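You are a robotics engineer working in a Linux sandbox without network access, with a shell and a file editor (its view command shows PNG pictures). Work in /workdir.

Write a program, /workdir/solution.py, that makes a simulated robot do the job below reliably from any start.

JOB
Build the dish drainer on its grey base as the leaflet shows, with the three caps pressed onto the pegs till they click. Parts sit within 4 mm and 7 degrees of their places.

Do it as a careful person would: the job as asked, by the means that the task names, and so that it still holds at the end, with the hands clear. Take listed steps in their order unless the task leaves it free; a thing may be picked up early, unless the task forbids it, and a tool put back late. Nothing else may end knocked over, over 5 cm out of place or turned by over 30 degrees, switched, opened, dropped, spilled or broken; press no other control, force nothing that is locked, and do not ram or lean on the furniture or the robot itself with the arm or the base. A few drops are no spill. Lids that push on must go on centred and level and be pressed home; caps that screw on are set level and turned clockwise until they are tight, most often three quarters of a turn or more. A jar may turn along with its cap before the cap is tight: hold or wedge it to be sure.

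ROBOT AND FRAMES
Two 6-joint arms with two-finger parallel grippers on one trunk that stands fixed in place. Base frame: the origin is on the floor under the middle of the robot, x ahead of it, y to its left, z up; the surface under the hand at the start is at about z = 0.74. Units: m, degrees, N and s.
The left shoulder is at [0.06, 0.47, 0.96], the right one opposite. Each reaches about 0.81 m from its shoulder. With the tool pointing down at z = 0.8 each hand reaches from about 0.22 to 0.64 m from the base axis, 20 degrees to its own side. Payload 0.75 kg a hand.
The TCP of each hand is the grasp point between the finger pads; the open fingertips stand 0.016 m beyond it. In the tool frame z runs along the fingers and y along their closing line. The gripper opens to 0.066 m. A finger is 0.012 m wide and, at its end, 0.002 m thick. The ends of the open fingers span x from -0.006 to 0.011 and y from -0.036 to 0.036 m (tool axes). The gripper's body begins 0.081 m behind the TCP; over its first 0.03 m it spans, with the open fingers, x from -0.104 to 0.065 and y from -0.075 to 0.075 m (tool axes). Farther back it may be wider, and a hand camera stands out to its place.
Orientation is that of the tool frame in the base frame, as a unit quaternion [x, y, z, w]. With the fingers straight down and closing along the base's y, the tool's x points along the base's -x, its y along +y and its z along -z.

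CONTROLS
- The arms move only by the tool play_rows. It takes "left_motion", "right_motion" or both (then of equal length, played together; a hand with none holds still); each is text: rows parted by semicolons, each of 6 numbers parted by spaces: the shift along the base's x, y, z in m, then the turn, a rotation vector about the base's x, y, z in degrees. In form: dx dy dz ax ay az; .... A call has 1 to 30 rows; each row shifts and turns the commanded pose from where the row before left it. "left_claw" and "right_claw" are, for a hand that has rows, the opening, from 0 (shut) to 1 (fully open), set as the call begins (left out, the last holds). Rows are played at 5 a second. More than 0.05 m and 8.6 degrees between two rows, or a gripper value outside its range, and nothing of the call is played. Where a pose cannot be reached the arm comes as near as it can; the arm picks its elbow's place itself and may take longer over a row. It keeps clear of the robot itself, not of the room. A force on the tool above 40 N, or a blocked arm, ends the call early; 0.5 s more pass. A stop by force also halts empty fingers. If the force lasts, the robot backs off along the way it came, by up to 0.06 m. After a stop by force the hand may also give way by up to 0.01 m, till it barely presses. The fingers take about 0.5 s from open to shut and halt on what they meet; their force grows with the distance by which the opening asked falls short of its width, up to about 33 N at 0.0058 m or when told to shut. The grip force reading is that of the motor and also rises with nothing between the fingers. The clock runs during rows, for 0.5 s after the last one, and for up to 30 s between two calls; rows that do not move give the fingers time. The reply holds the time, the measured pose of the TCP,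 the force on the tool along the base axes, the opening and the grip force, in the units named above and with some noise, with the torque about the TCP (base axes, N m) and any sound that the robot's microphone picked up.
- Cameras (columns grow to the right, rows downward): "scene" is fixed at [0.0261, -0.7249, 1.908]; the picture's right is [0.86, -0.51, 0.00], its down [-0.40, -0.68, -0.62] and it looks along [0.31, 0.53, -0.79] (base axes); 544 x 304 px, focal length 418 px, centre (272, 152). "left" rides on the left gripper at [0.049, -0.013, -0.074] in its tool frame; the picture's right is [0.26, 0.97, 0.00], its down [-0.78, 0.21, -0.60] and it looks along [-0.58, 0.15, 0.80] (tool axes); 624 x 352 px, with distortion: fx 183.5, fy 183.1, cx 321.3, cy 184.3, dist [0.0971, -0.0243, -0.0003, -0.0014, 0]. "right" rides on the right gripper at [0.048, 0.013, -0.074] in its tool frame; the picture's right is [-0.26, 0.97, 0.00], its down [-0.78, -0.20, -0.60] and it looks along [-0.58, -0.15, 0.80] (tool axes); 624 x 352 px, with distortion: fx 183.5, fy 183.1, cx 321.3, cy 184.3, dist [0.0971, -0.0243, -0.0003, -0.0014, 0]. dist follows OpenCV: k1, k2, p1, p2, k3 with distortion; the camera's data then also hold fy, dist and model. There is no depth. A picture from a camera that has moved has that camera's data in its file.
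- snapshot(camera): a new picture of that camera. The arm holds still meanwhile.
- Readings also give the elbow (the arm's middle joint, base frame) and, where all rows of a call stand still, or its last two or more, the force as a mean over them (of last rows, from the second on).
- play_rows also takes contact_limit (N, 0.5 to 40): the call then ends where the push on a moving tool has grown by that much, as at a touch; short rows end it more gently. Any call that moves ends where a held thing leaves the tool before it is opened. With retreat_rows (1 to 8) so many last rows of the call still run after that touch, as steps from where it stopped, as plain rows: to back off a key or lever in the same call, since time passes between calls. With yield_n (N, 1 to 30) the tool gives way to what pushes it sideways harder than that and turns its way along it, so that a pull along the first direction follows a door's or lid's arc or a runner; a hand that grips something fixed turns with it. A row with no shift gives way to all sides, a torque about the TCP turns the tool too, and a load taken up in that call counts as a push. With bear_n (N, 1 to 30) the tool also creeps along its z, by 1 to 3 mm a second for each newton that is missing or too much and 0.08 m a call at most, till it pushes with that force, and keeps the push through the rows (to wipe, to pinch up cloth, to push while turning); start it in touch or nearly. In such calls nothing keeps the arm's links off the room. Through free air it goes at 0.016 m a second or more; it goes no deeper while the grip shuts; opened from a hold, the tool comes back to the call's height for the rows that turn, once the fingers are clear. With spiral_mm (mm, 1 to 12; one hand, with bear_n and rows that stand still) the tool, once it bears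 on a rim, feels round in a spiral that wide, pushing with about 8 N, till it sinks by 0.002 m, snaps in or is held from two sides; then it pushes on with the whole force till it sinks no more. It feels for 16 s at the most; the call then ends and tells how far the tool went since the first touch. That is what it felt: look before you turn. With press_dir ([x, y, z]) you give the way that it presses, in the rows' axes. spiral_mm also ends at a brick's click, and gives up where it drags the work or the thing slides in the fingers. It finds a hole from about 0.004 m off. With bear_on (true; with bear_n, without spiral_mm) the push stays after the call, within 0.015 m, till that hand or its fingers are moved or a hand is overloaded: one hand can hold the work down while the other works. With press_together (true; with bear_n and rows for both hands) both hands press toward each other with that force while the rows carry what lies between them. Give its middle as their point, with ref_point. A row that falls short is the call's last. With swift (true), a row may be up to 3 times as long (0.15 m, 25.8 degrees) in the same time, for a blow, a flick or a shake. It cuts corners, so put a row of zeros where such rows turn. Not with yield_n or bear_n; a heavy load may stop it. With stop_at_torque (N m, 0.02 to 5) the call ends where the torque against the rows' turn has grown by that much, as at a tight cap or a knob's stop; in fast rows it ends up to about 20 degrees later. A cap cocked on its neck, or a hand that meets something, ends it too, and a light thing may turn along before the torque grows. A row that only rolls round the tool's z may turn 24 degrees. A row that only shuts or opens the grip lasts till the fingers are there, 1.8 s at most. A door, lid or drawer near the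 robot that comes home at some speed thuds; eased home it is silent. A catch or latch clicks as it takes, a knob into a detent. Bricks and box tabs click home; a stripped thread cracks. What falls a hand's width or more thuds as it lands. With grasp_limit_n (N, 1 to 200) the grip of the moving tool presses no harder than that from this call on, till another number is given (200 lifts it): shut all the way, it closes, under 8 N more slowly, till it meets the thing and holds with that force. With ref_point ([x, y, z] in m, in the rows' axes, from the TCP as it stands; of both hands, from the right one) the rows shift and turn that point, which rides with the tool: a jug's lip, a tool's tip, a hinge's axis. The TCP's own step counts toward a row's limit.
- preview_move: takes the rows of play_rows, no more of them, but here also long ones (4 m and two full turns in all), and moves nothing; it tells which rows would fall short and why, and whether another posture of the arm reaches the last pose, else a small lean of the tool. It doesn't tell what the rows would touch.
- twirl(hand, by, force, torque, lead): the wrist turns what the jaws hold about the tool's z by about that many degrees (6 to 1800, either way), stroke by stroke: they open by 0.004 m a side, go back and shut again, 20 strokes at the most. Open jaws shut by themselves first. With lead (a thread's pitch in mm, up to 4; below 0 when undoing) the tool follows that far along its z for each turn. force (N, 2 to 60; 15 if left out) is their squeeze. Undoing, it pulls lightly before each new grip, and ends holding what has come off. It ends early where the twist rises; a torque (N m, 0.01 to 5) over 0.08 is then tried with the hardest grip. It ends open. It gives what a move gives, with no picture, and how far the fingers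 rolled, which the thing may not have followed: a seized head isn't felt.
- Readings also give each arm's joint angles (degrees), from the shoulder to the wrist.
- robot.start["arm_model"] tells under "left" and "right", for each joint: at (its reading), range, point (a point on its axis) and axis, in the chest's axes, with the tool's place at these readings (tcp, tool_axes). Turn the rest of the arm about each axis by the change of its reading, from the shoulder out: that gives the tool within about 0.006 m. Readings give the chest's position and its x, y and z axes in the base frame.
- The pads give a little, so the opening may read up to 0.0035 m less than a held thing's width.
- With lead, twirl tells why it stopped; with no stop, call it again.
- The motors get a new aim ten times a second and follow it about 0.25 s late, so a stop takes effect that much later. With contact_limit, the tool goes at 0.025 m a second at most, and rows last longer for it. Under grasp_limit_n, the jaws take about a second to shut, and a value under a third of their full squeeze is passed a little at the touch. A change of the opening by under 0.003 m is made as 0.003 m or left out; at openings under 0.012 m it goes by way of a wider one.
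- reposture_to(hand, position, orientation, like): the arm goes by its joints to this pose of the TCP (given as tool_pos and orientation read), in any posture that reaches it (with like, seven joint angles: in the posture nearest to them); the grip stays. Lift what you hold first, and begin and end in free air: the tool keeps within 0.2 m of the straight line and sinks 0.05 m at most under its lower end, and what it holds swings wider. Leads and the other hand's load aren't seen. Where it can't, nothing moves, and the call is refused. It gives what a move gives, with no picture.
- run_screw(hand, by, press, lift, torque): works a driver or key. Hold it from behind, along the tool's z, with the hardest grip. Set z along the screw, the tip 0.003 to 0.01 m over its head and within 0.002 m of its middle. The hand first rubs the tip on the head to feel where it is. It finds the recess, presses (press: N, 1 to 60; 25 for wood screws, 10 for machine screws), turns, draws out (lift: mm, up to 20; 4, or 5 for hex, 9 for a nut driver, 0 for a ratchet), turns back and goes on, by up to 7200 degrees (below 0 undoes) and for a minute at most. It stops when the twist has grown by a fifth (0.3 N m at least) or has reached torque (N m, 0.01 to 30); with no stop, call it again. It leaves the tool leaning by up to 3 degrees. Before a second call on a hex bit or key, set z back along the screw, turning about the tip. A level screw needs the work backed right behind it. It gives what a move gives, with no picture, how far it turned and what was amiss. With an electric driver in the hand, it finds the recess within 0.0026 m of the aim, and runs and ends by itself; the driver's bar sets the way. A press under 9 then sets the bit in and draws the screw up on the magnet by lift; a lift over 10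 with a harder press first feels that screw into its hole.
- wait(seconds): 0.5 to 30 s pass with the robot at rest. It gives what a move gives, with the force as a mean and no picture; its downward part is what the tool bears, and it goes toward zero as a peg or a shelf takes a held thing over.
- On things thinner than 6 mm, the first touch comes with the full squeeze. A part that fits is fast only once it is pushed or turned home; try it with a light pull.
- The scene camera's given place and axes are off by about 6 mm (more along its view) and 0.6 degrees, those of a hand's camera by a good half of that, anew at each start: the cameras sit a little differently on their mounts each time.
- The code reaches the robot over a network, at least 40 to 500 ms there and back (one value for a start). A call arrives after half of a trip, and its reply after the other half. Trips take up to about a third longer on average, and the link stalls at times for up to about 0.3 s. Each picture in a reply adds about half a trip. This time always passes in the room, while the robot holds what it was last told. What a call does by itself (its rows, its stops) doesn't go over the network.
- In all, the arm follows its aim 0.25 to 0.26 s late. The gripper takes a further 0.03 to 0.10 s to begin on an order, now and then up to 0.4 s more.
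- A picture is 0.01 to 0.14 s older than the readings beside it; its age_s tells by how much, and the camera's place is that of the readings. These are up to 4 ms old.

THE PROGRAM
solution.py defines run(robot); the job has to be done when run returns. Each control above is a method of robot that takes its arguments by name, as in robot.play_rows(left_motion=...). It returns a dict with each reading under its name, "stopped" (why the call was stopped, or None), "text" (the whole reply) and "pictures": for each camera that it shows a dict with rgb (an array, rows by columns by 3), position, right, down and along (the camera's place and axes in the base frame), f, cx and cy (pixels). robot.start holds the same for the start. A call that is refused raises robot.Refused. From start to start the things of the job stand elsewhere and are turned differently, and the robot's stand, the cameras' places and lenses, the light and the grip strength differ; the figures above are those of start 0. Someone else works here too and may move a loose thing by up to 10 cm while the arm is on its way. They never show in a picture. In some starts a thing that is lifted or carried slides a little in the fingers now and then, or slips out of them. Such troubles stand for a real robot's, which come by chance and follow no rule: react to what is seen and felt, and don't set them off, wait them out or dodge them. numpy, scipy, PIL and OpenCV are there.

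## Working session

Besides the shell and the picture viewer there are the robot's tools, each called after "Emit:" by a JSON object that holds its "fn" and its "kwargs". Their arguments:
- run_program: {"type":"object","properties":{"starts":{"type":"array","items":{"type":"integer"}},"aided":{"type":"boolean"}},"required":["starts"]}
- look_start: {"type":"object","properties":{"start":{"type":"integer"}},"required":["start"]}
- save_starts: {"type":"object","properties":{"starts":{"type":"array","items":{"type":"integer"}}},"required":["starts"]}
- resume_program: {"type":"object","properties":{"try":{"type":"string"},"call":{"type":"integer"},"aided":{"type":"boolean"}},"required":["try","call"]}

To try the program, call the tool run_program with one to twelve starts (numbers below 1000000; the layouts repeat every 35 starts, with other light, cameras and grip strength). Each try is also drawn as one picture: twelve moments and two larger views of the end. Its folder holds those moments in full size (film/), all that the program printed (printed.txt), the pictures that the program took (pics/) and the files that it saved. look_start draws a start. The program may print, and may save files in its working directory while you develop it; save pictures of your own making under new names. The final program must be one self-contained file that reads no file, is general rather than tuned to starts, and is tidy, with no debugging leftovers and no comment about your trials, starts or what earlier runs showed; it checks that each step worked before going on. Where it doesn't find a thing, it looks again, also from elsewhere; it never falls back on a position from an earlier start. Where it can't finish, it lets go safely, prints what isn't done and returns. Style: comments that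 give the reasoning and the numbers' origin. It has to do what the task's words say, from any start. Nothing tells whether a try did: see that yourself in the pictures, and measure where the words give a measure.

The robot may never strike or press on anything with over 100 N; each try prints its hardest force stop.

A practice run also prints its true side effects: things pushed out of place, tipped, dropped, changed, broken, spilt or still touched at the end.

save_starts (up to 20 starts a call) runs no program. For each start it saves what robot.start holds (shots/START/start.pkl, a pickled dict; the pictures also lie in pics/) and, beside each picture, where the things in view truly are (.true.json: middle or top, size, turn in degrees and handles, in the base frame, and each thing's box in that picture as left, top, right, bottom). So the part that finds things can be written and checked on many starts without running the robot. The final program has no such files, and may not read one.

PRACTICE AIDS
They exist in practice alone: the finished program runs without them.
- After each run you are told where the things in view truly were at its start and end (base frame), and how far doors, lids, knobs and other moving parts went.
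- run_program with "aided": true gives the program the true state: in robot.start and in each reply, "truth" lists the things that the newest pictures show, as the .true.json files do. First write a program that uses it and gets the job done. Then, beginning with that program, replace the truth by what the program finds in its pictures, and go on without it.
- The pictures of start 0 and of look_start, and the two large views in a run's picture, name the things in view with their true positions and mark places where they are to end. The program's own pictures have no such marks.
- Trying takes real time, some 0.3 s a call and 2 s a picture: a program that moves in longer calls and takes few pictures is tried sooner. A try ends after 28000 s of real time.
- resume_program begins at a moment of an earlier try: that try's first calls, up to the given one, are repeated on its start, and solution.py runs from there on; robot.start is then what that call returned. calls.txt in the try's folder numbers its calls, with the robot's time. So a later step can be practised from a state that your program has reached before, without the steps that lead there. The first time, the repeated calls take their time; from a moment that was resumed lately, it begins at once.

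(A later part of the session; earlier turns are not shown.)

View /workdir/tmp/o.png

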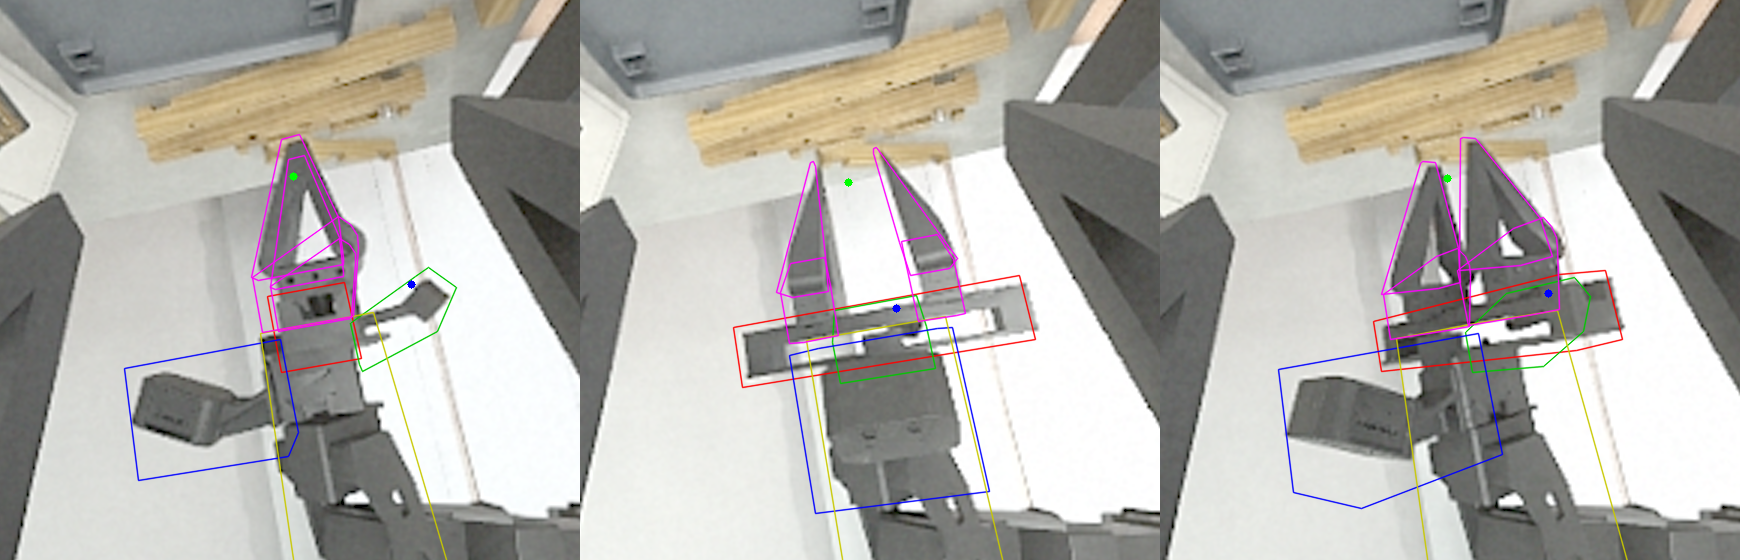

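```bash
cd /workdir && ls && wc -l src/*.py dev/*.py && cat src/a_geom.py src/b_shapes.py
```

```text
dev
explib.py
pics
plot.py
runs
shots
solution.py
src
src_bak_1656
start0
tmp
tools.py
    81 src/a_geom.py
   229 src/b_shapes.py
    91 src/c_picture.py
   185 src/d_fit.py
    61 src/e_kin.py
   343 src/f_world.py
   147 src/g_arm.py
   214 src/h_find.py
   178 src/i_plan.py
   212 src/j_scene.py
   249 src/k_moves.py
   563 src/m_job.py
     6 dev/build.py
    58 dev/drop.py
    12 dev/e1.py
    20 dev/e2.py
     3 dev/ed.py
    93 dev/harness.py
     3 dev/lay.py
     1 dev/main.py
    26 dev/probe.py
    39 dev/replay.py
    84 dev/x.py
  2898 total
import contextlib
import functools
import itertools

import cv2
import numpy as np
from scipy import ndimage
from scipy.optimize import linear_sum_assignment
from scipy.spatial import ConvexHull
from scipy.spatial.transform import Rotation

MM = 0.001
DEG = np.pi / 180
UP = np.array([0.0, 0.0, 1.0])
HANDS = ("left", "right")


# ----------------------------------------------------------------------------
# Poses are 4 x 4 matrices; a twist is (shift, rotation vector).
# ----------------------------------------------------------------------------
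def pose(R=None, t=(0, 0, 0)):
    T = np.eye(4)
    if R is not None:
        T[:3, :3] = R
    T[:3, 3] = t
    return T


def shift(x=0.0, y=0.0, z=0.0):
    return pose(None, (x, y, z))


def rot(vector):
    return cv2.Rodrigues(np.asarray(vector, float))[0]


def rotvec(R):
    return Rotation.from_matrix(R[:3, :3]).as_rotvec()


def flat(x, y, yaw, z=0.0):
    """A level pose."""
    return pose(rot([0, 0, yaw]), (x, y, z))


def yaw_of(T):
    return np.arctan2(T[1, 0], T[0, 0])


def inv(T):
    return pose(T[:3, :3].T, -T[:3, :3].T @ T[:3, 3])


def twist(xi):
    return pose(rot(xi[3:]), xi[:3])


def untwist(T):
    return np.r_[T[:3, 3], rotvec(T)]


def apply(T, points):
    return np.asarray(points, float) @ T[:3, :3].T + T[:3, 3]


def unit(v):
    return v / (np.linalg.norm(v, axis=-1, keepdims=True) + 1e-12)


def wrap(angle, period=2 * np.pi):
    return (angle + period / 2) % period - period / 2


def heading(angle):
    return np.stack([np.cos(angle), np.sin(angle), 0.0 * angle], -1)


def pointing(yaw=0.0, tilt=0.0, roll=0.0):
    """A tool that points down with its camera at the back. 'tilt' swings its tips forward about their closing
    line, 'roll' swings them to the left, and 'yaw' then turns it all about the upright. In degrees."""
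    return rot(UP * yaw * DEG) @ rot([roll * DEG, 0, 0]) @ rot([0, -tilt * DEG, 0]) @ np.diag([-1.0, 1, -1])


# ----------------------------------------------------------------------------
# The parts. Each has its origin in the middle of its underside, z up and x
# along its length. The sizes were measured in close pictures of the parts.
# ----------------------------------------------------------------------------
TABLE, PINE, WALNUT, GREY, TEAL, GLOSS, STEEL, HOLE, RIDGE, WIRE = range(10)

DIM = dict(TRAY_L=325, TRAY_W=227.2, TRAY_H=19.8, TRAY_WALL=3, TRAY_FLOOR=6,
           POCKET_X=120, POCKET_W=25.1, POCKET_Y=102.7, POCKET_Y0=83, POCKET_H=14,
           BEARER_L=200, BEARER_W=20, BEARER_H=26, BN_X=76, BN_W=23.4, BN_D=8,
           RAIL_L=300, RAIL_W=22, RAIL_H=28, RN_X=120, RN_W=20.8, RN_D=7,
           HOOP_PITCH=48, HOOP_HOLE=3.1, PEG_X0=-96, PEG_PITCH=60, PEG_HOLE=7.3, PIN_X=108, PIN_R=3.7, PIN_H=15,
           HOLDER_L=219.3, HOLDER_W=164.5, HOLDER_H=23.7, HOLDER_HOOP_Y=28, HOLDER_PEG_Y=-65, HOLDER_PITCH=44, HOLDER_PEG_PITCH=66,
           HOOP_SPAN=76, HOOP_H=91.5, WIRE_R=3.0, BEND_R=18, SLEEVE_R=6.4, SLEEVE_L=31,
           PEG_R=7, PEG_H=109.5, TIP_R=4.5, TIP_H=12, CAP_R=8.9, CAP_H=17.6, CAP_TOP=6.3, CAP_SIDE=14.5, CUP_R=27, CUP_H=88.3, LIP_R=27.5, LIP_Z=86.8)


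class Shape:
    """Solids that hide what lies behind them, and the edges that show in a picture."""

    def __init__(self):
        self.boxes, self.rods, self.balls, self.edges = [], [], [], []

    def line(self, a, b, kind=-1, spacing=2.5 * MM):
        a, b = np.array(a, float), np.array(b, float)
        n = max(2, int(np.linalg.norm(b - a) / spacing))
        s = (np.arange(n)[:, None] + 0.5) / n
        self.edges.append((a + s * (b - a), np.tile(unit(b - a), (n, 1)), kind, np.linalg.norm(b - a) / n))

    @staticmethod
    def circle(centre, radius, axis):
        """Points and tangents, counter-clockwise about the axis."""
        n = max(16, int(2 * np.pi * radius / (2.5 * MM)))
        u = unit(np.cross(axis, [0.1, 1.0, 0.05]))
        v = np.cross(axis, u)
        a = np.arange(n)[:, None] * 2 * np.pi / n
        return centre + radius * (np.cos(a) * u + np.sin(a) * v), np.cos(a) * v - np.sin(a) * u

    def ring(self, centre, radius, kind=-1, axis=UP):
        P, D = self.circle(centre, radius, axis)
        self.edges.append((P, D, kind, 2 * np.pi * radius / len(P)))

    def rod(self, a, b, radius, material, ends=(True, True)):
        a, b = np.array(a, float), np.array(b, float)
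        self.rods.append((a, b, radius, material))
        for end, wanted in zip((a, b), ends):
            if wanted:
                self.ring(end, radius, axis=unit(b - a))

    def bar(self, length, width, height, material, notches=(), notch_width=0.0, notch_z=(0.0, 0.0)):
        """A bar with notches cut across its top or its underside."""
        on_top = notch_z[0] > 0
        xs = [-length / 2] + [x + s * notch_width / 2 for x in notches for s in (-1, 1)] + [length / 2]
        cut, rim, back = (notch_z[0], height, 0.0) if on_top else (notch_z[1], 0.0, height)
        profile = [(-length / 2, back)]
        for i, (x0, x1) in enumerate(zip(xs, xs[1:])):
            z = cut if i % 2 else rim
            profile += [(x0, z), (x1, z)]
            if i % 2 == 0:
                self.boxes.append(((x0, -width / 2, 0.0), (x1, width / 2, height), material))
        if notches:
            self.boxes.append(((xs[0], -width / 2, min(cut, back)), (xs[-1], width / 2, max(cut, back)), material))
        profile.append((length / 2, back))
        for (x0, z0), (x1, z1) in zip(profile, profile[1:] + profile[:1]):
            self.line((x0, -width / 2, z0), (x0, width / 2, z0))
            for y in (-width / 2, width / 2):
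                self.line((x0, y, z0), (x1, y, z1))

    def done(self):
        self.P, self.D = (np.vstack([e[i] for e in self.edges]) for i in (0, 1))
        self.kind, self.step = (np.concatenate([np.full(len(e[0]), e[i]) for e in self.edges]) for i in (2, 3))
        self.group = np.concatenate([np.full(len(e[0]), i) for i, e in enumerate(self.edges)])
        corners = [np.array(c) for b in self.boxes for c in b[:2]]
        corners += [end + s * r[2] for r in self.rods for end in r[:2] for s in (-1, 1)]
        self.low, self.high = np.min(corners, 0), np.max(corners, 0)
        self.material = (self.boxes + self.rods)[0][-1]
        self.holes = np.array([e[0].mean(0) for e in self.edges if e[2] == HOLE]).reshape(-1, 3)
        # What the hand has to stay clear of, as balls: points on the boxes' edges, and the rods.
        balls = [np.c_[e[0][::2], np.zeros(len(e[0][::2]))] for e in self.edges if e[2] != HOLE and self.boxes]
        for a, b, radius, _ in self.rods:
            if radius < 0.02:
                balls.append(np.linspace(np.r_[a, radius], np.r_[b, radius], 2 + int(np.linalg.norm(b - a) / 0.006)))
            else:
                balls += [np.c_[P, np.zeros(len(P))] for c in np.linspace(a, b, 9) for P in [self.circle(c, radius, UP)[0][::3]]]
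        self.bulk = np.vstack(balls)
        return self

    def skin(self):
        """Some sixty points all over the main material, 1 mm deep."""
        random, points = np.random.default_rng(0), []
        for eye in unit(random.normal(size=(20, 3))):
            rays = random.uniform(self.low, self.high, (300, 3)) - eye
            depth, material = self.cast(eye, rays, MM)
            points += [eye + rays[i] * depth[i] for i in np.flatnonzero(material == self.material)[:3]]
        return np.array(points)

    def contour(self, eye):
        """Edge points with tangent, kind, spacing and the number of their edge. Rods add their two outlines,
        but wires their middle line: a wire mirrors its surroundings, and only both edges together tell it."""
        out = [(self.P, self.D, self.kind, self.step, self.group)]
        for i, (a, b, radius, material) in enumerate(self.rods):
            axis, length = unit(b - a), np.linalg.norm(b - a)
            away = (eye - a) - ((eye - a) @ axis) * axis
            c = radius / max(np.linalg.norm(away), 1e-9)
            if c < 0.95:
                n = max(2, int(length / (2.5 * MM)))
                middle = a + (np.arange(n)[:, None] + 0.5) / n * (b - a)
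                across = np.sqrt(1 - c * c) * np.cross(axis, unit(away))
                sides = [unit(away)] if material == STEEL else [c * unit(away) + across, c * unit(away) - across]
                for k, side in enumerate(sides):
                    out.append((middle + radius * side, np.tile(axis, (n, 1)), np.full(n, WIRE if material == STEEL else -1),
                                np.full(n, length / n), np.full(n, len(self.edges) + 2 * i + k)))
        for i, (centre, radius) in enumerate(self.balls):
            P, D = self.circle(centre, radius, unit(eye - centre))
            P, D = P[P[:, 2] < centre[2]], D[P[:, 2] < centre[2]]
            out.append((P, D, np.full(len(P), -1), np.full(len(P), 0.4 * radius), np.full(len(P), 900 + i)))
        return [np.concatenate(column) for column in zip(*out)]

    def cast(self, eye, rays, shrink=0.0):
        """Where each ray first meets the shape, in ray lengths, and the material there."""
        depth, material = np.full(len(rays), np.inf), np.zeros(len(rays), int)
        rays = np.where(np.abs(rays) < 1e-9, 1e-9, rays)
        near = np.flatnonzero(np.isfinite(_box_hit(eye, rays, self.low, self.high, inside=True)))
        if len(near):
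            r = rays[near]
            hits = [_box_hit(eye, r, np.add(lo, shrink), np.subtract(hi, shrink)) for lo, hi, _ in self.boxes]
            hits += [_rod_hit(eye, r, a, b, radius, shrink) for a, b, radius, _ in self.rods]
            depth[near] = np.min(hits, 0)
            material[near] = np.array([solid[-1] for solid in self.boxes + self.rods])[np.argmin(hits, 0)]
        return depth, material * np.isfinite(depth)


def _box_hit(eye, rays, low, high, inside=False):
    a, b = (low - eye) / rays, (high - eye) / rays
    enter, leave = np.minimum(a, b).max(1), np.maximum(a, b).min(1)
    return np.where((enter <= leave) & ((leave if inside else enter) > 0), enter, np.inf)


def _rod_hit(eye, rays, a, b, radius, shrink):
    axis, length = unit(b - a), np.linalg.norm(b - a)
    along, e = rays @ axis + 1e-12, (eye - a) @ axis
    r, o = rays - along[:, None] * axis, eye - a - e * axis
    A, B = (r * r).sum(1) + 1e-9, r @ o
    disc = B * B - A * (o @ o - (radius - shrink) ** 2)
    root = np.sqrt(np.maximum(disc, 0))
    c0, c1 = (shrink - e) / along, (length - shrink - e) / along
    enter = np.maximum((-B - root) / A, np.minimum(c0, c1))
    leave = np.minimum((-B + root) / A, np.maximum(c0, c1))
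    return np.where((disc > 0) & (enter <= leave) & (enter > 0), enter, np.inf)


def make_shapes(D):
    d = type("D", (), {k: v * MM for k, v in D.items()})
    S = {name: Shape() for name in ("tray", "bearer", "rail", "hoop rail", "peg rail", "holder", "hoop", "peg", "cap", "cup")}
    s = S["tray"]
    x, y = d.TRAY_L / 2, d.TRAY_W / 2
    s.boxes.append(((-x, -y, 0), (x, y, d.TRAY_FLOOR), GREY))
    for k in (-1, 1):
        xs, ys = sorted((k * x, k * (x - d.TRAY_WALL))), sorted((k * y, k * (y - d.TRAY_WALL)))
        s.boxes += [((xs[0], -y, 0), (xs[1], y, d.TRAY_H), GREY), ((-x, ys[0], 0), (x, ys[1], d.TRAY_H), GREY)]
        for z in (0.002, d.TRAY_H):     # its foot and its corners are rounded
            s.line((k * x, -y + 0.015, z), (k * x, y - 0.015, z))
            s.line((-x + 0.015, k * y, z), (x - 0.015, k * y, z))
        for m in (-1, 1):
            x0, x1 = k * d.POCKET_X - d.POCKET_W / 2, k * d.POCKET_X + d.POCKET_W / 2
            s.line((x0, m * d.POCKET_Y, d.POCKET_H), (x1, m * d.POCKET_Y, d.POCKET_H), RIDGE)
            for xx in (x0, x1):
                s.line((xx, m * d.POCKET_Y0, d.POCKET_H), (xx, m * d.POCKET_Y, d.POCKET_H), RIDGE)
    S["bearer"].bar(d.BEARER_L, d.BEARER_W, d.BEARER_H, PINE, (-d.BN_X, 0, d.BN_X), d.BN_W, (d.BEARER_H - d.BN_D, d.BEARER_H))
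    for name in ("rail", "hoop rail", "peg rail"):
        S[name].bar(d.RAIL_L, d.RAIL_W, d.RAIL_H, PINE, (-d.RN_X, d.RN_X), d.RN_W, (0, d.RN_D))
    for i in range(-2, 3):
        S["hoop rail"].ring((i * d.HOOP_PITCH, 0, d.RAIL_H), d.HOOP_HOLE, HOLE)
    for i in range(3):
        S["peg rail"].ring((d.PEG_X0 + i * d.PEG_PITCH, 0, d.RAIL_H), d.PEG_HOLE, HOLE)
    S["peg rail"].rod((d.PIN_X, 0, d.RAIL_H), (d.PIN_X, 0, d.RAIL_H + d.PIN_H), d.PIN_R, STEEL, (False, True))
    S["holder"].bar(d.HOLDER_L, d.HOLDER_W, d.HOLDER_H, WALNUT)
    s = S["hoop"]
    s.rod((-d.SLEEVE_L / 2, 0, d.HOOP_H), (d.SLEEVE_L / 2, 0, d.HOOP_H), d.SLEEVE_R, TEAL)
    for k in (-1, 1):
        x = k * d.HOOP_SPAN / 2
        bend = [(x - k * d.BEND_R * (1 - np.cos(a)), 0, d.HOOP_H - d.BEND_R * (1 - np.sin(a))) for a in np.linspace(0, np.pi / 2, 4)]
        s.rod((x, 0, d.WIRE_R), bend[0], d.WIRE_R, STEEL, (False, False))
        s.balls.append((np.array([x, 0, d.WIRE_R]), d.WIRE_R))
        for a, b in zip(bend, bend[1:] + [(k * d.SLEEVE_L / 2, 0, d.HOOP_H)]):
            s.rod(a, b, d.WIRE_R, STEEL, (False, False))
    S["peg"].rod((0, 0, 0), (0, 0, d.PEG_H - d.TIP_H), d.PEG_R, PINE)
    S["peg"].rod((0, 0, d.PEG_H - d.TIP_H), (0, 0, d.PEG_H), d.TIP_R, PINE, (False, True))
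    S["cap"].rod((0, 0, 0), (0, 0, d.CAP_SIDE), d.CAP_R, TEAL)
    S["cap"].rod((0, 0, d.CAP_SIDE), (0, 0, d.CAP_H), d.CAP_TOP, TEAL, (False, True))
    S["cup"].rod((0, 0, 0), (0, 0, d.LIP_Z), d.CUP_R, GLOSS, (True, False))
    S["cup"].rod((0, 0, d.LIP_Z), (0, 0, d.CUP_H), d.LIP_R, GLOSS)
    return {name: shape.done() for name, shape in S.items()}


SHAPES = make_shapes(DIM)
WIRE_R = DIM['WIRE_R'] * MM


class Hull:
    """A convex solid whose corners are given in mm."""

    def __init__(self, corners):
        self.corners = np.array(list(corners), float) * MM
        self.planes = np.unique(ConvexHull(self.corners).equations.round(6), axis=0)


# The finger on the tool's +y side at an opening of zero: the blade, and the bulge and root behind it.
# Triangulated from how its edges move in the hand's picture as the gripper opens.
FINGER = [[(8.3, 0, 16.4), (-1.5, 0, 16.4), (8.3, 2, 16.4), (-1.5, 2, 16.4), (19, 5, -37), (19, 25, -37),
           (-27.5, 7, -58), (-27.5, 29, -58), (17, 7, -58), (17, 29, -58)],
          [(x, y, z) for y in (6, 27) for x, z in ((19, -37), (24, -42), (26, -48), (25, -54), (21, -59), (16, -85),
                                                   (-27.5, -85), (-27.5, -58))]]
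# The three straight edges near its tip that show against the background, with the finger on their left.
FINGER_EDGES = np.array([[(8.26, 0.09, 16.39), (-1.45, -0.04, 16.22)], [(15.64, 17.55, -20), (8.26, 2.04, 16.39)],
                         [(-1.45, -0.04, 16.22), (-16.09, 3.99, -25)]]) * MM
# The box that the task gives round the gripper's body. The body itself is a cross, as the other hand's camera
# shows: the fingers' rail, the small camera on its stalk, the large housing opposite, and the trunk up to the wrist.
PALM_BOX = np.array(list(itertools.product((-104, 65), (-75, 75), (-81, -111)))) * MM
PALM = [Hull(itertools.product((-18, 15), (-75, 75), (-71, -103))),
        Hull((x, y, z) for y in (-27, 27) for x, z in ((57, -68), (67, -80), (54, -99), (15, -112), (15, -88))),
        Hull(itertools.product((-104, -28), (-30, 30), (-90, -145))),
        Hull([*itertools.product((-30, 26), (-35, 35), (-85,)), *itertools.product((-35, 35), (-35, 35), (-230,))])]


@functools.lru_cache(None)
def fingers(gap_mm):
    return [Hull((x, side * (y + gap_mm / 2), z) for x, y, z in corners) for side in (1, -1) for corners in FINGER]
```

```bash
cd /workdir && cat src/i_plan.py
```

```text
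# ----------------------------------------------------------------------------
# Planning: which hand takes a part how. Costs are squares of how far a hold
# is from an easy one, each in the measure at which it begins to matter.
# ----------------------------------------------------------------------------
class Kind:
    """How a sort of part is handled. 'turns' is in how many headings it looks alike, 'entry' how deep it goes
    into its seat, and 'care' how much more than a pick its seating needs an arm that is not stretched."""

    def __init__(self, name, width, turns, entry, care, span, grasps):
        self.name, self.shape, self.width, self.entry, self.care = name, SHAPES[name], width * MM, entry * MM, care
        self.feet = np.array([(-span / 2, 0, 0), (span / 2, 0, 0)]) * MM
        self.turns = np.array([flat(0, 0, 2 * np.pi * i / turns) for i in range(turns)])
        self.grasps, self.cost = (np.array(column) for column in zip(*grasps))


def bar_grasps(offsets, yaws=(0,)):
    """Across the bar with the tips 4 mm over its underside. Far off its middle its weight would turn it.
    Right by the stand the hand has to lean sideways; the pads then roll the bar till it lies square in them."""
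    square = [(pose(pointing(0, tilt), (x * MM, 0, 0.0228)), (x / 42) ** 2 + (tilt < 5) * 0.4)
              for x in offsets for tilt in (-15, 0, 12, 22, 31, 39, 47)]
    leaning = [(pose(pointing(0, 0, roll), (x * MM, 0, 0.012)) @ shift(0, 0, -0.0164), 20.0) for x in (-25, 0) for roll in (-20, 20)]
    return [(flat(0, 0, yaw * DEG) @ G, cost) for yaw in yaws for G, cost in square + leaning]


KINDS = {kind.name: kind for kind in (
    Kind("bearer", 20, 2, 9, 1, 190, bar_grasps((-55, -40, -20, 0, 20, 40))),
    Kind("hoop rail", 22, 2, 15, 1, 240, bar_grasps((-65, -45, -25, 0, 25, 45))),
    Kind("peg rail", 22, 1, 15, 1, 240, bar_grasps((-65, -45, -25, 0, 25, 45), (0, 180))),
    # The sleeve is round, so the hand may roll about it. The camera needs some tilt to see the near foot.
    Kind("hoop", 13, 2, 17, 2, 76, [(pose(pointing(0, tilt, roll), (0, 0, 0.0925)), ((tilt - 15) / 25) ** 2)
                                for tilt in (-12, 0, 12, 22, 32, 40) for roll in range(-36, 37, 9)]),
    # A low grip leaves the foot less lever against the pads; from a steep one the foot is hidden.
    Kind("peg", 14, 24, 17, 2, 0, [(pose(pointing(0, tilt), (0, 0, z * MM)), ((tilt - 28) / 15) ** 2 + (z - 66) / 50)
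                                for tilt in (12, 20, 28, 35, 42, 49) for z in (66, 86)]),
    # A cap is lower than the fingertips are long, so it is taken by their last 13 mm.
    Kind("cap", 18, 24, 12, 1, 0, [(pose(pointing(0, tilt), (0, 0, 0.0085)) @ shift(-0.0034, 0, -0.011), ((tilt - 18) / 25) ** 2)
                                for tilt in (0, 11, 20, 28, 36, 43)]
         + [(pose(pointing(0, tilt), (0, 0, 0.0115)) @ shift(-0.0005, 0, -0.0135), 8.0) for tilt in (43, 49)]),
    Kind("cup", 54, 24, 15, 1, 0, [(pose(pointing(0, tilt), (0, 0, 0.076)), ((tilt - 12) / 30) ** 2) for tilt in (0, 12, 22, 31, 39)]))}

# The leaflet's steps in their order, with the seats in the tray's frame: bearers on its floor, rails 15 mm deep
# in their notches, hoops and pegs down in their holes, caps 12 mm over the pegs' tips, the cup on its pin.
STEPS = (("bearer", [flat(x, 0, 90 * DEG, 0.006) for x in (-0.12, 0.12)]),
         ("hoop rail", [shift(0, y, 0.017) for y in (-0.076, 0)]),
         ("peg rail", [shift(0, 0.076, 0.017)]),
         ("hoop", [flat(0.048 * i, -0.038, 90 * DEG, 0.028) for i in range(-2, 3)]),
         ("peg", [shift(x, 0.076, 0.028) for x in (-0.096, -0.036, 0.024)]),
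         ("cap", [shift(x, 0.076, 0.126) for x in (-0.096, -0.036, 0.024)]),
         ("cup", [shift(0.108, 0.076, 0.045)]))


def beyond(value, limit, measure):
    return (np.maximum(value - limit, 0) / measure) ** 2


def strain(arm, T, care=1.0, lenient=False):
    """The cost of tool poses; infinite out of reach, near a joint's end or near the straight wrist."""
    _, shoulder, _, roll, bend, spin = np.moveaxis(arm.angles_for(T), -1, 0) / DEG
    wrist = wrist_of(arm.name, arm.nominal(T))
    reach = np.maximum(np.linalg.norm(wrist, axis=-1), np.linalg.norm(wrist + 0.025 * UP, axis=-1))
    lean = np.arccos(np.clip(-T[..., 2, 2], -1, 1)) / DEG
    cost = (care * (beyond(reach, 0.5, 0.045) + beyond(reach, REACH, 0.002)) + beyond(-reach, -0.3, 0.07) + beyond(shoulder, 65, 1)
            + beyond(-bend, -45, 15) + (roll / 50) ** 2 + beyond(np.abs(spin), 90, 40) + (lean / 32) ** 2)
    for failed in arm.failed:   # holds within some 5 cm and 25 degrees of one that has failed are shunned
        cost = cost + 8 * np.exp(-((((T - failed) * (1, 1, 1, 12)) / 0.6) ** 2).sum((-2, -1)))
    possible = ((reach < REACH + 0.008 + 0.004 * lenient) & (reach > 0.17) & (shoulder < 69 + lenient) & (bend > 18 - 5 * lenient)
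                & (bend < 118 + 4 * lenient) & (np.abs(roll) < 80 + 6 * lenient) & (np.abs(spin) < 155 + 10 * lenient))
    return np.where(possible, cost, np.inf)


class Obstacles:
    """Bodies, given as shapes with their poses, together with the table and the robot's own stand."""

    def __init__(self, bodies):
        self.bodies = [(shape, T) for shape, T in bodies]
        self.balls = np.vstack([np.c_[apply(T, shape.bulk[:, :3]), shape.bulk[:, 3]] for shape, T in self.bodies] or np.zeros((1, 4)))

    def clearance(self, poses, gap, load=None):
        """How near the hand comes to anything in these poses. 'load' is the hull of what it carries."""
        hulls = fingers(round(gap / MM)) + PALM + ([] if load is None else [load])
        planes, firsts = np.vstack([h.planes for h in hulls]), np.cumsum([0] + [len(h.planes) for h in hulls[:-1]])
        least, poses = 0.05, np.array(poses)
        for T in poses:
            balls = self.balls[np.linalg.norm(self.balls[:, :3] - T[:3, 3] + 0.06 * T[:3, 2], axis=1) < 0.22]
            if len(balls):
                outside = np.maximum.reduceat(apply(inv(T), balls[:, :3]) @ planes[:, :3].T + planes[:, 3], firsts, axis=1)
                least = min(least, (outside.min(1) - balls[:, 3]).min())
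        # Corners against faces. Heights are known better than places, hence the 4 mm to their credit.
        corners = np.vstack([apply(T, np.vstack([h.corners for h in hulls])) for T in poses])
        least = min(least, corners[:, 2].min() - TABLE_Z + 0.004)
        for shape, T in self.bodies:
            local = apply(inv(T), corners[corners[:, 2] < T[2, 3] + 0.06])
            for low, high, _ in shape.boxes if len(local) else ():
                least = min(least, np.maximum(low - local, local - high).max(1).min() + 0.004)
        # The robot keeps the whole box round the gripper off its stand, by these limits (from preview_move),
        # and each arm's foot is about 0.1 m in radius.
        x, y, z = np.vstack([corners] + [apply(T, PALM_BOX) for T in poses]).T
        feet = np.hypot(x - SHOULDER["left"][0], np.abs(y) - SHOULDER["left"][1])[:len(corners)]
        return min(least, np.maximum(x - 0.152, z - 0.88).min(), np.maximum(x - 0.175, z - 0.835).min(), feet.min() - 0.11)


def backed_off(arm, T, way):
    """The empty hand leaves a hold along its fingers for 25 mm, then upward."""
    return arm.pull_in(shift(0, 0, max(way - 0.025, 0)) @ T @ shift(0, 0, -min(way, 0.025)), 0.012 * (way < 0.03))


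def load_hull(shape, in_tool):
    box = np.array(list(itertools.product(*zip(np.maximum(shape.low, (-1, -1, 0)), np.minimum(shape.high, (1, 1, 0.11))))))
    return Hull(apply(in_tool, box) / MM)


class Site:
    """A pose of a part, and the cost of holding it there by arm, turn and grasp. Room is checked on demand."""

    def __init__(self, arms, kind, X, obstacles=None, seated=False, grasps=None, margin=0.0015):
        self.arms, self.kind, self.obstacles, self.margin = list(arms), kind, obstacles, margin
        self.grasps = kind.grasps if grasps is None else grasps
        self.holds = X @ kind.turns[:, None] @ self.grasps
        self.cost = np.array([strain(arm, self.holds, kind.care if seated else 1.0, margin < 0) for arm in self.arms])
        self.checked = np.isinf(self.cost)

    def check(self, a, grasp):
        """Whether the cheapest turn for this arm and grasp has been checked; if not, it is now."""
        turn = self.cost[a, :, grasp].argmin()
        if self.checked[a, turn, grasp]:
            return True
        arm, T, kind = self.arms[a], self.holds[turn, grasp], self.kind
        room = self.obstacles.clearance([T], kind.width + 0.008)
        if room > self.margin:
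            room = min(room, self.obstacles.clearance([backed_off(arm, T, way) for way in (0.012, 0.025, 0.05, 0.09)], kind.width + 0.008))
        if room > self.margin:
            lifted = [arm.pull_in(shift(0, 0, up) @ T, 0.01 * (up < 0.04)) for up in (0.012, 0.03, 0.055, 0.085, 0.12)]
            room = min(room, self.obstacles.clearance(lifted, kind.width))
        if room > self.margin and np.linalg.norm(lifted[-1][:2, 3] - T[:2, 3]) > 0.003:
            room = min(room, self.obstacles.clearance(lifted[1:], kind.width, load_hull(kind.shape, inv(self.grasps[grasp]))) + 0.002)
        self.cost[a, turn, grasp] += beyond(-room, -0.008, 0.003) if room > self.margin else np.inf
        self.checked[a, turn, grasp] = True
        return False

    def best_hold(self):
        """Its cost and its turn."""
        while True:
            a, turn, grasp = np.unravel_index(self.cost.argmin(), self.cost.shape)
            if self.check(a, grasp):
                return self.cost[a, turn, grasp], self.kind.turns[turn]


def best_legs(start, end, relays=(), tolls=(), limit=np.inf, fewest=1):
    """The cheapest way to carry a part from site to site, in up to three legs by way of the relays. It is sought as if
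    there were room everywhere, and anew whenever a hold on it turns out tight. Returns the cost and the legs,
    each as arm, grasp in the part's frame and number of the relay (None for the end)."""
    sites, kind = [*relays, start, end], start.kind
    cost = np.array([site.cost.min(1).ravel() for site in sites])
    grasping = np.tile(kind.cost, len(start.arms))
    for _ in range(2500):
        held, laid = [cost[-2] + grasping], []
        for _ in range(2 * bool(relays)):
            laid.append((held[-1] + cost[:-2]).min(1) + tolls)
            held.append((laid[-1][:, None] + cost[:-2]).min(0) + grasping)
        totals = (np.array(held) + cost[-1]).min(1)
        last = fewest - 1 + totals[fewest - 1:].argmin()
        if totals[last] >= limit:
            break
        legs, to = [], -1
        for leg in range(last, -1, -1):
            hold = (held[leg] + cost[to]).argmin()
            source = (laid[leg - 1] + cost[:-2, hold]).argmin() if leg else -2
            legs.insert(0, (source, to, *divmod(hold, len(kind.cost))))
            to = source
        holds = sorted((i, a, grasp) for source, to, a, grasp in legs for i in (source, to))
        tight = next((i for i, a, grasp in holds if not sites[i].check(a, grasp)), None)
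        if tight is None:
            return totals[last], [(start.arms[a], kind.turns[sites[source].cost[a, :, grasp].argmin()] @ kind.grasps[grasp],
                                   None if to < 0 else to) for source, to, a, grasp in legs]
        cost[tight] = sites[tight].cost.min(1).ravel()
    return np.inf, []
```

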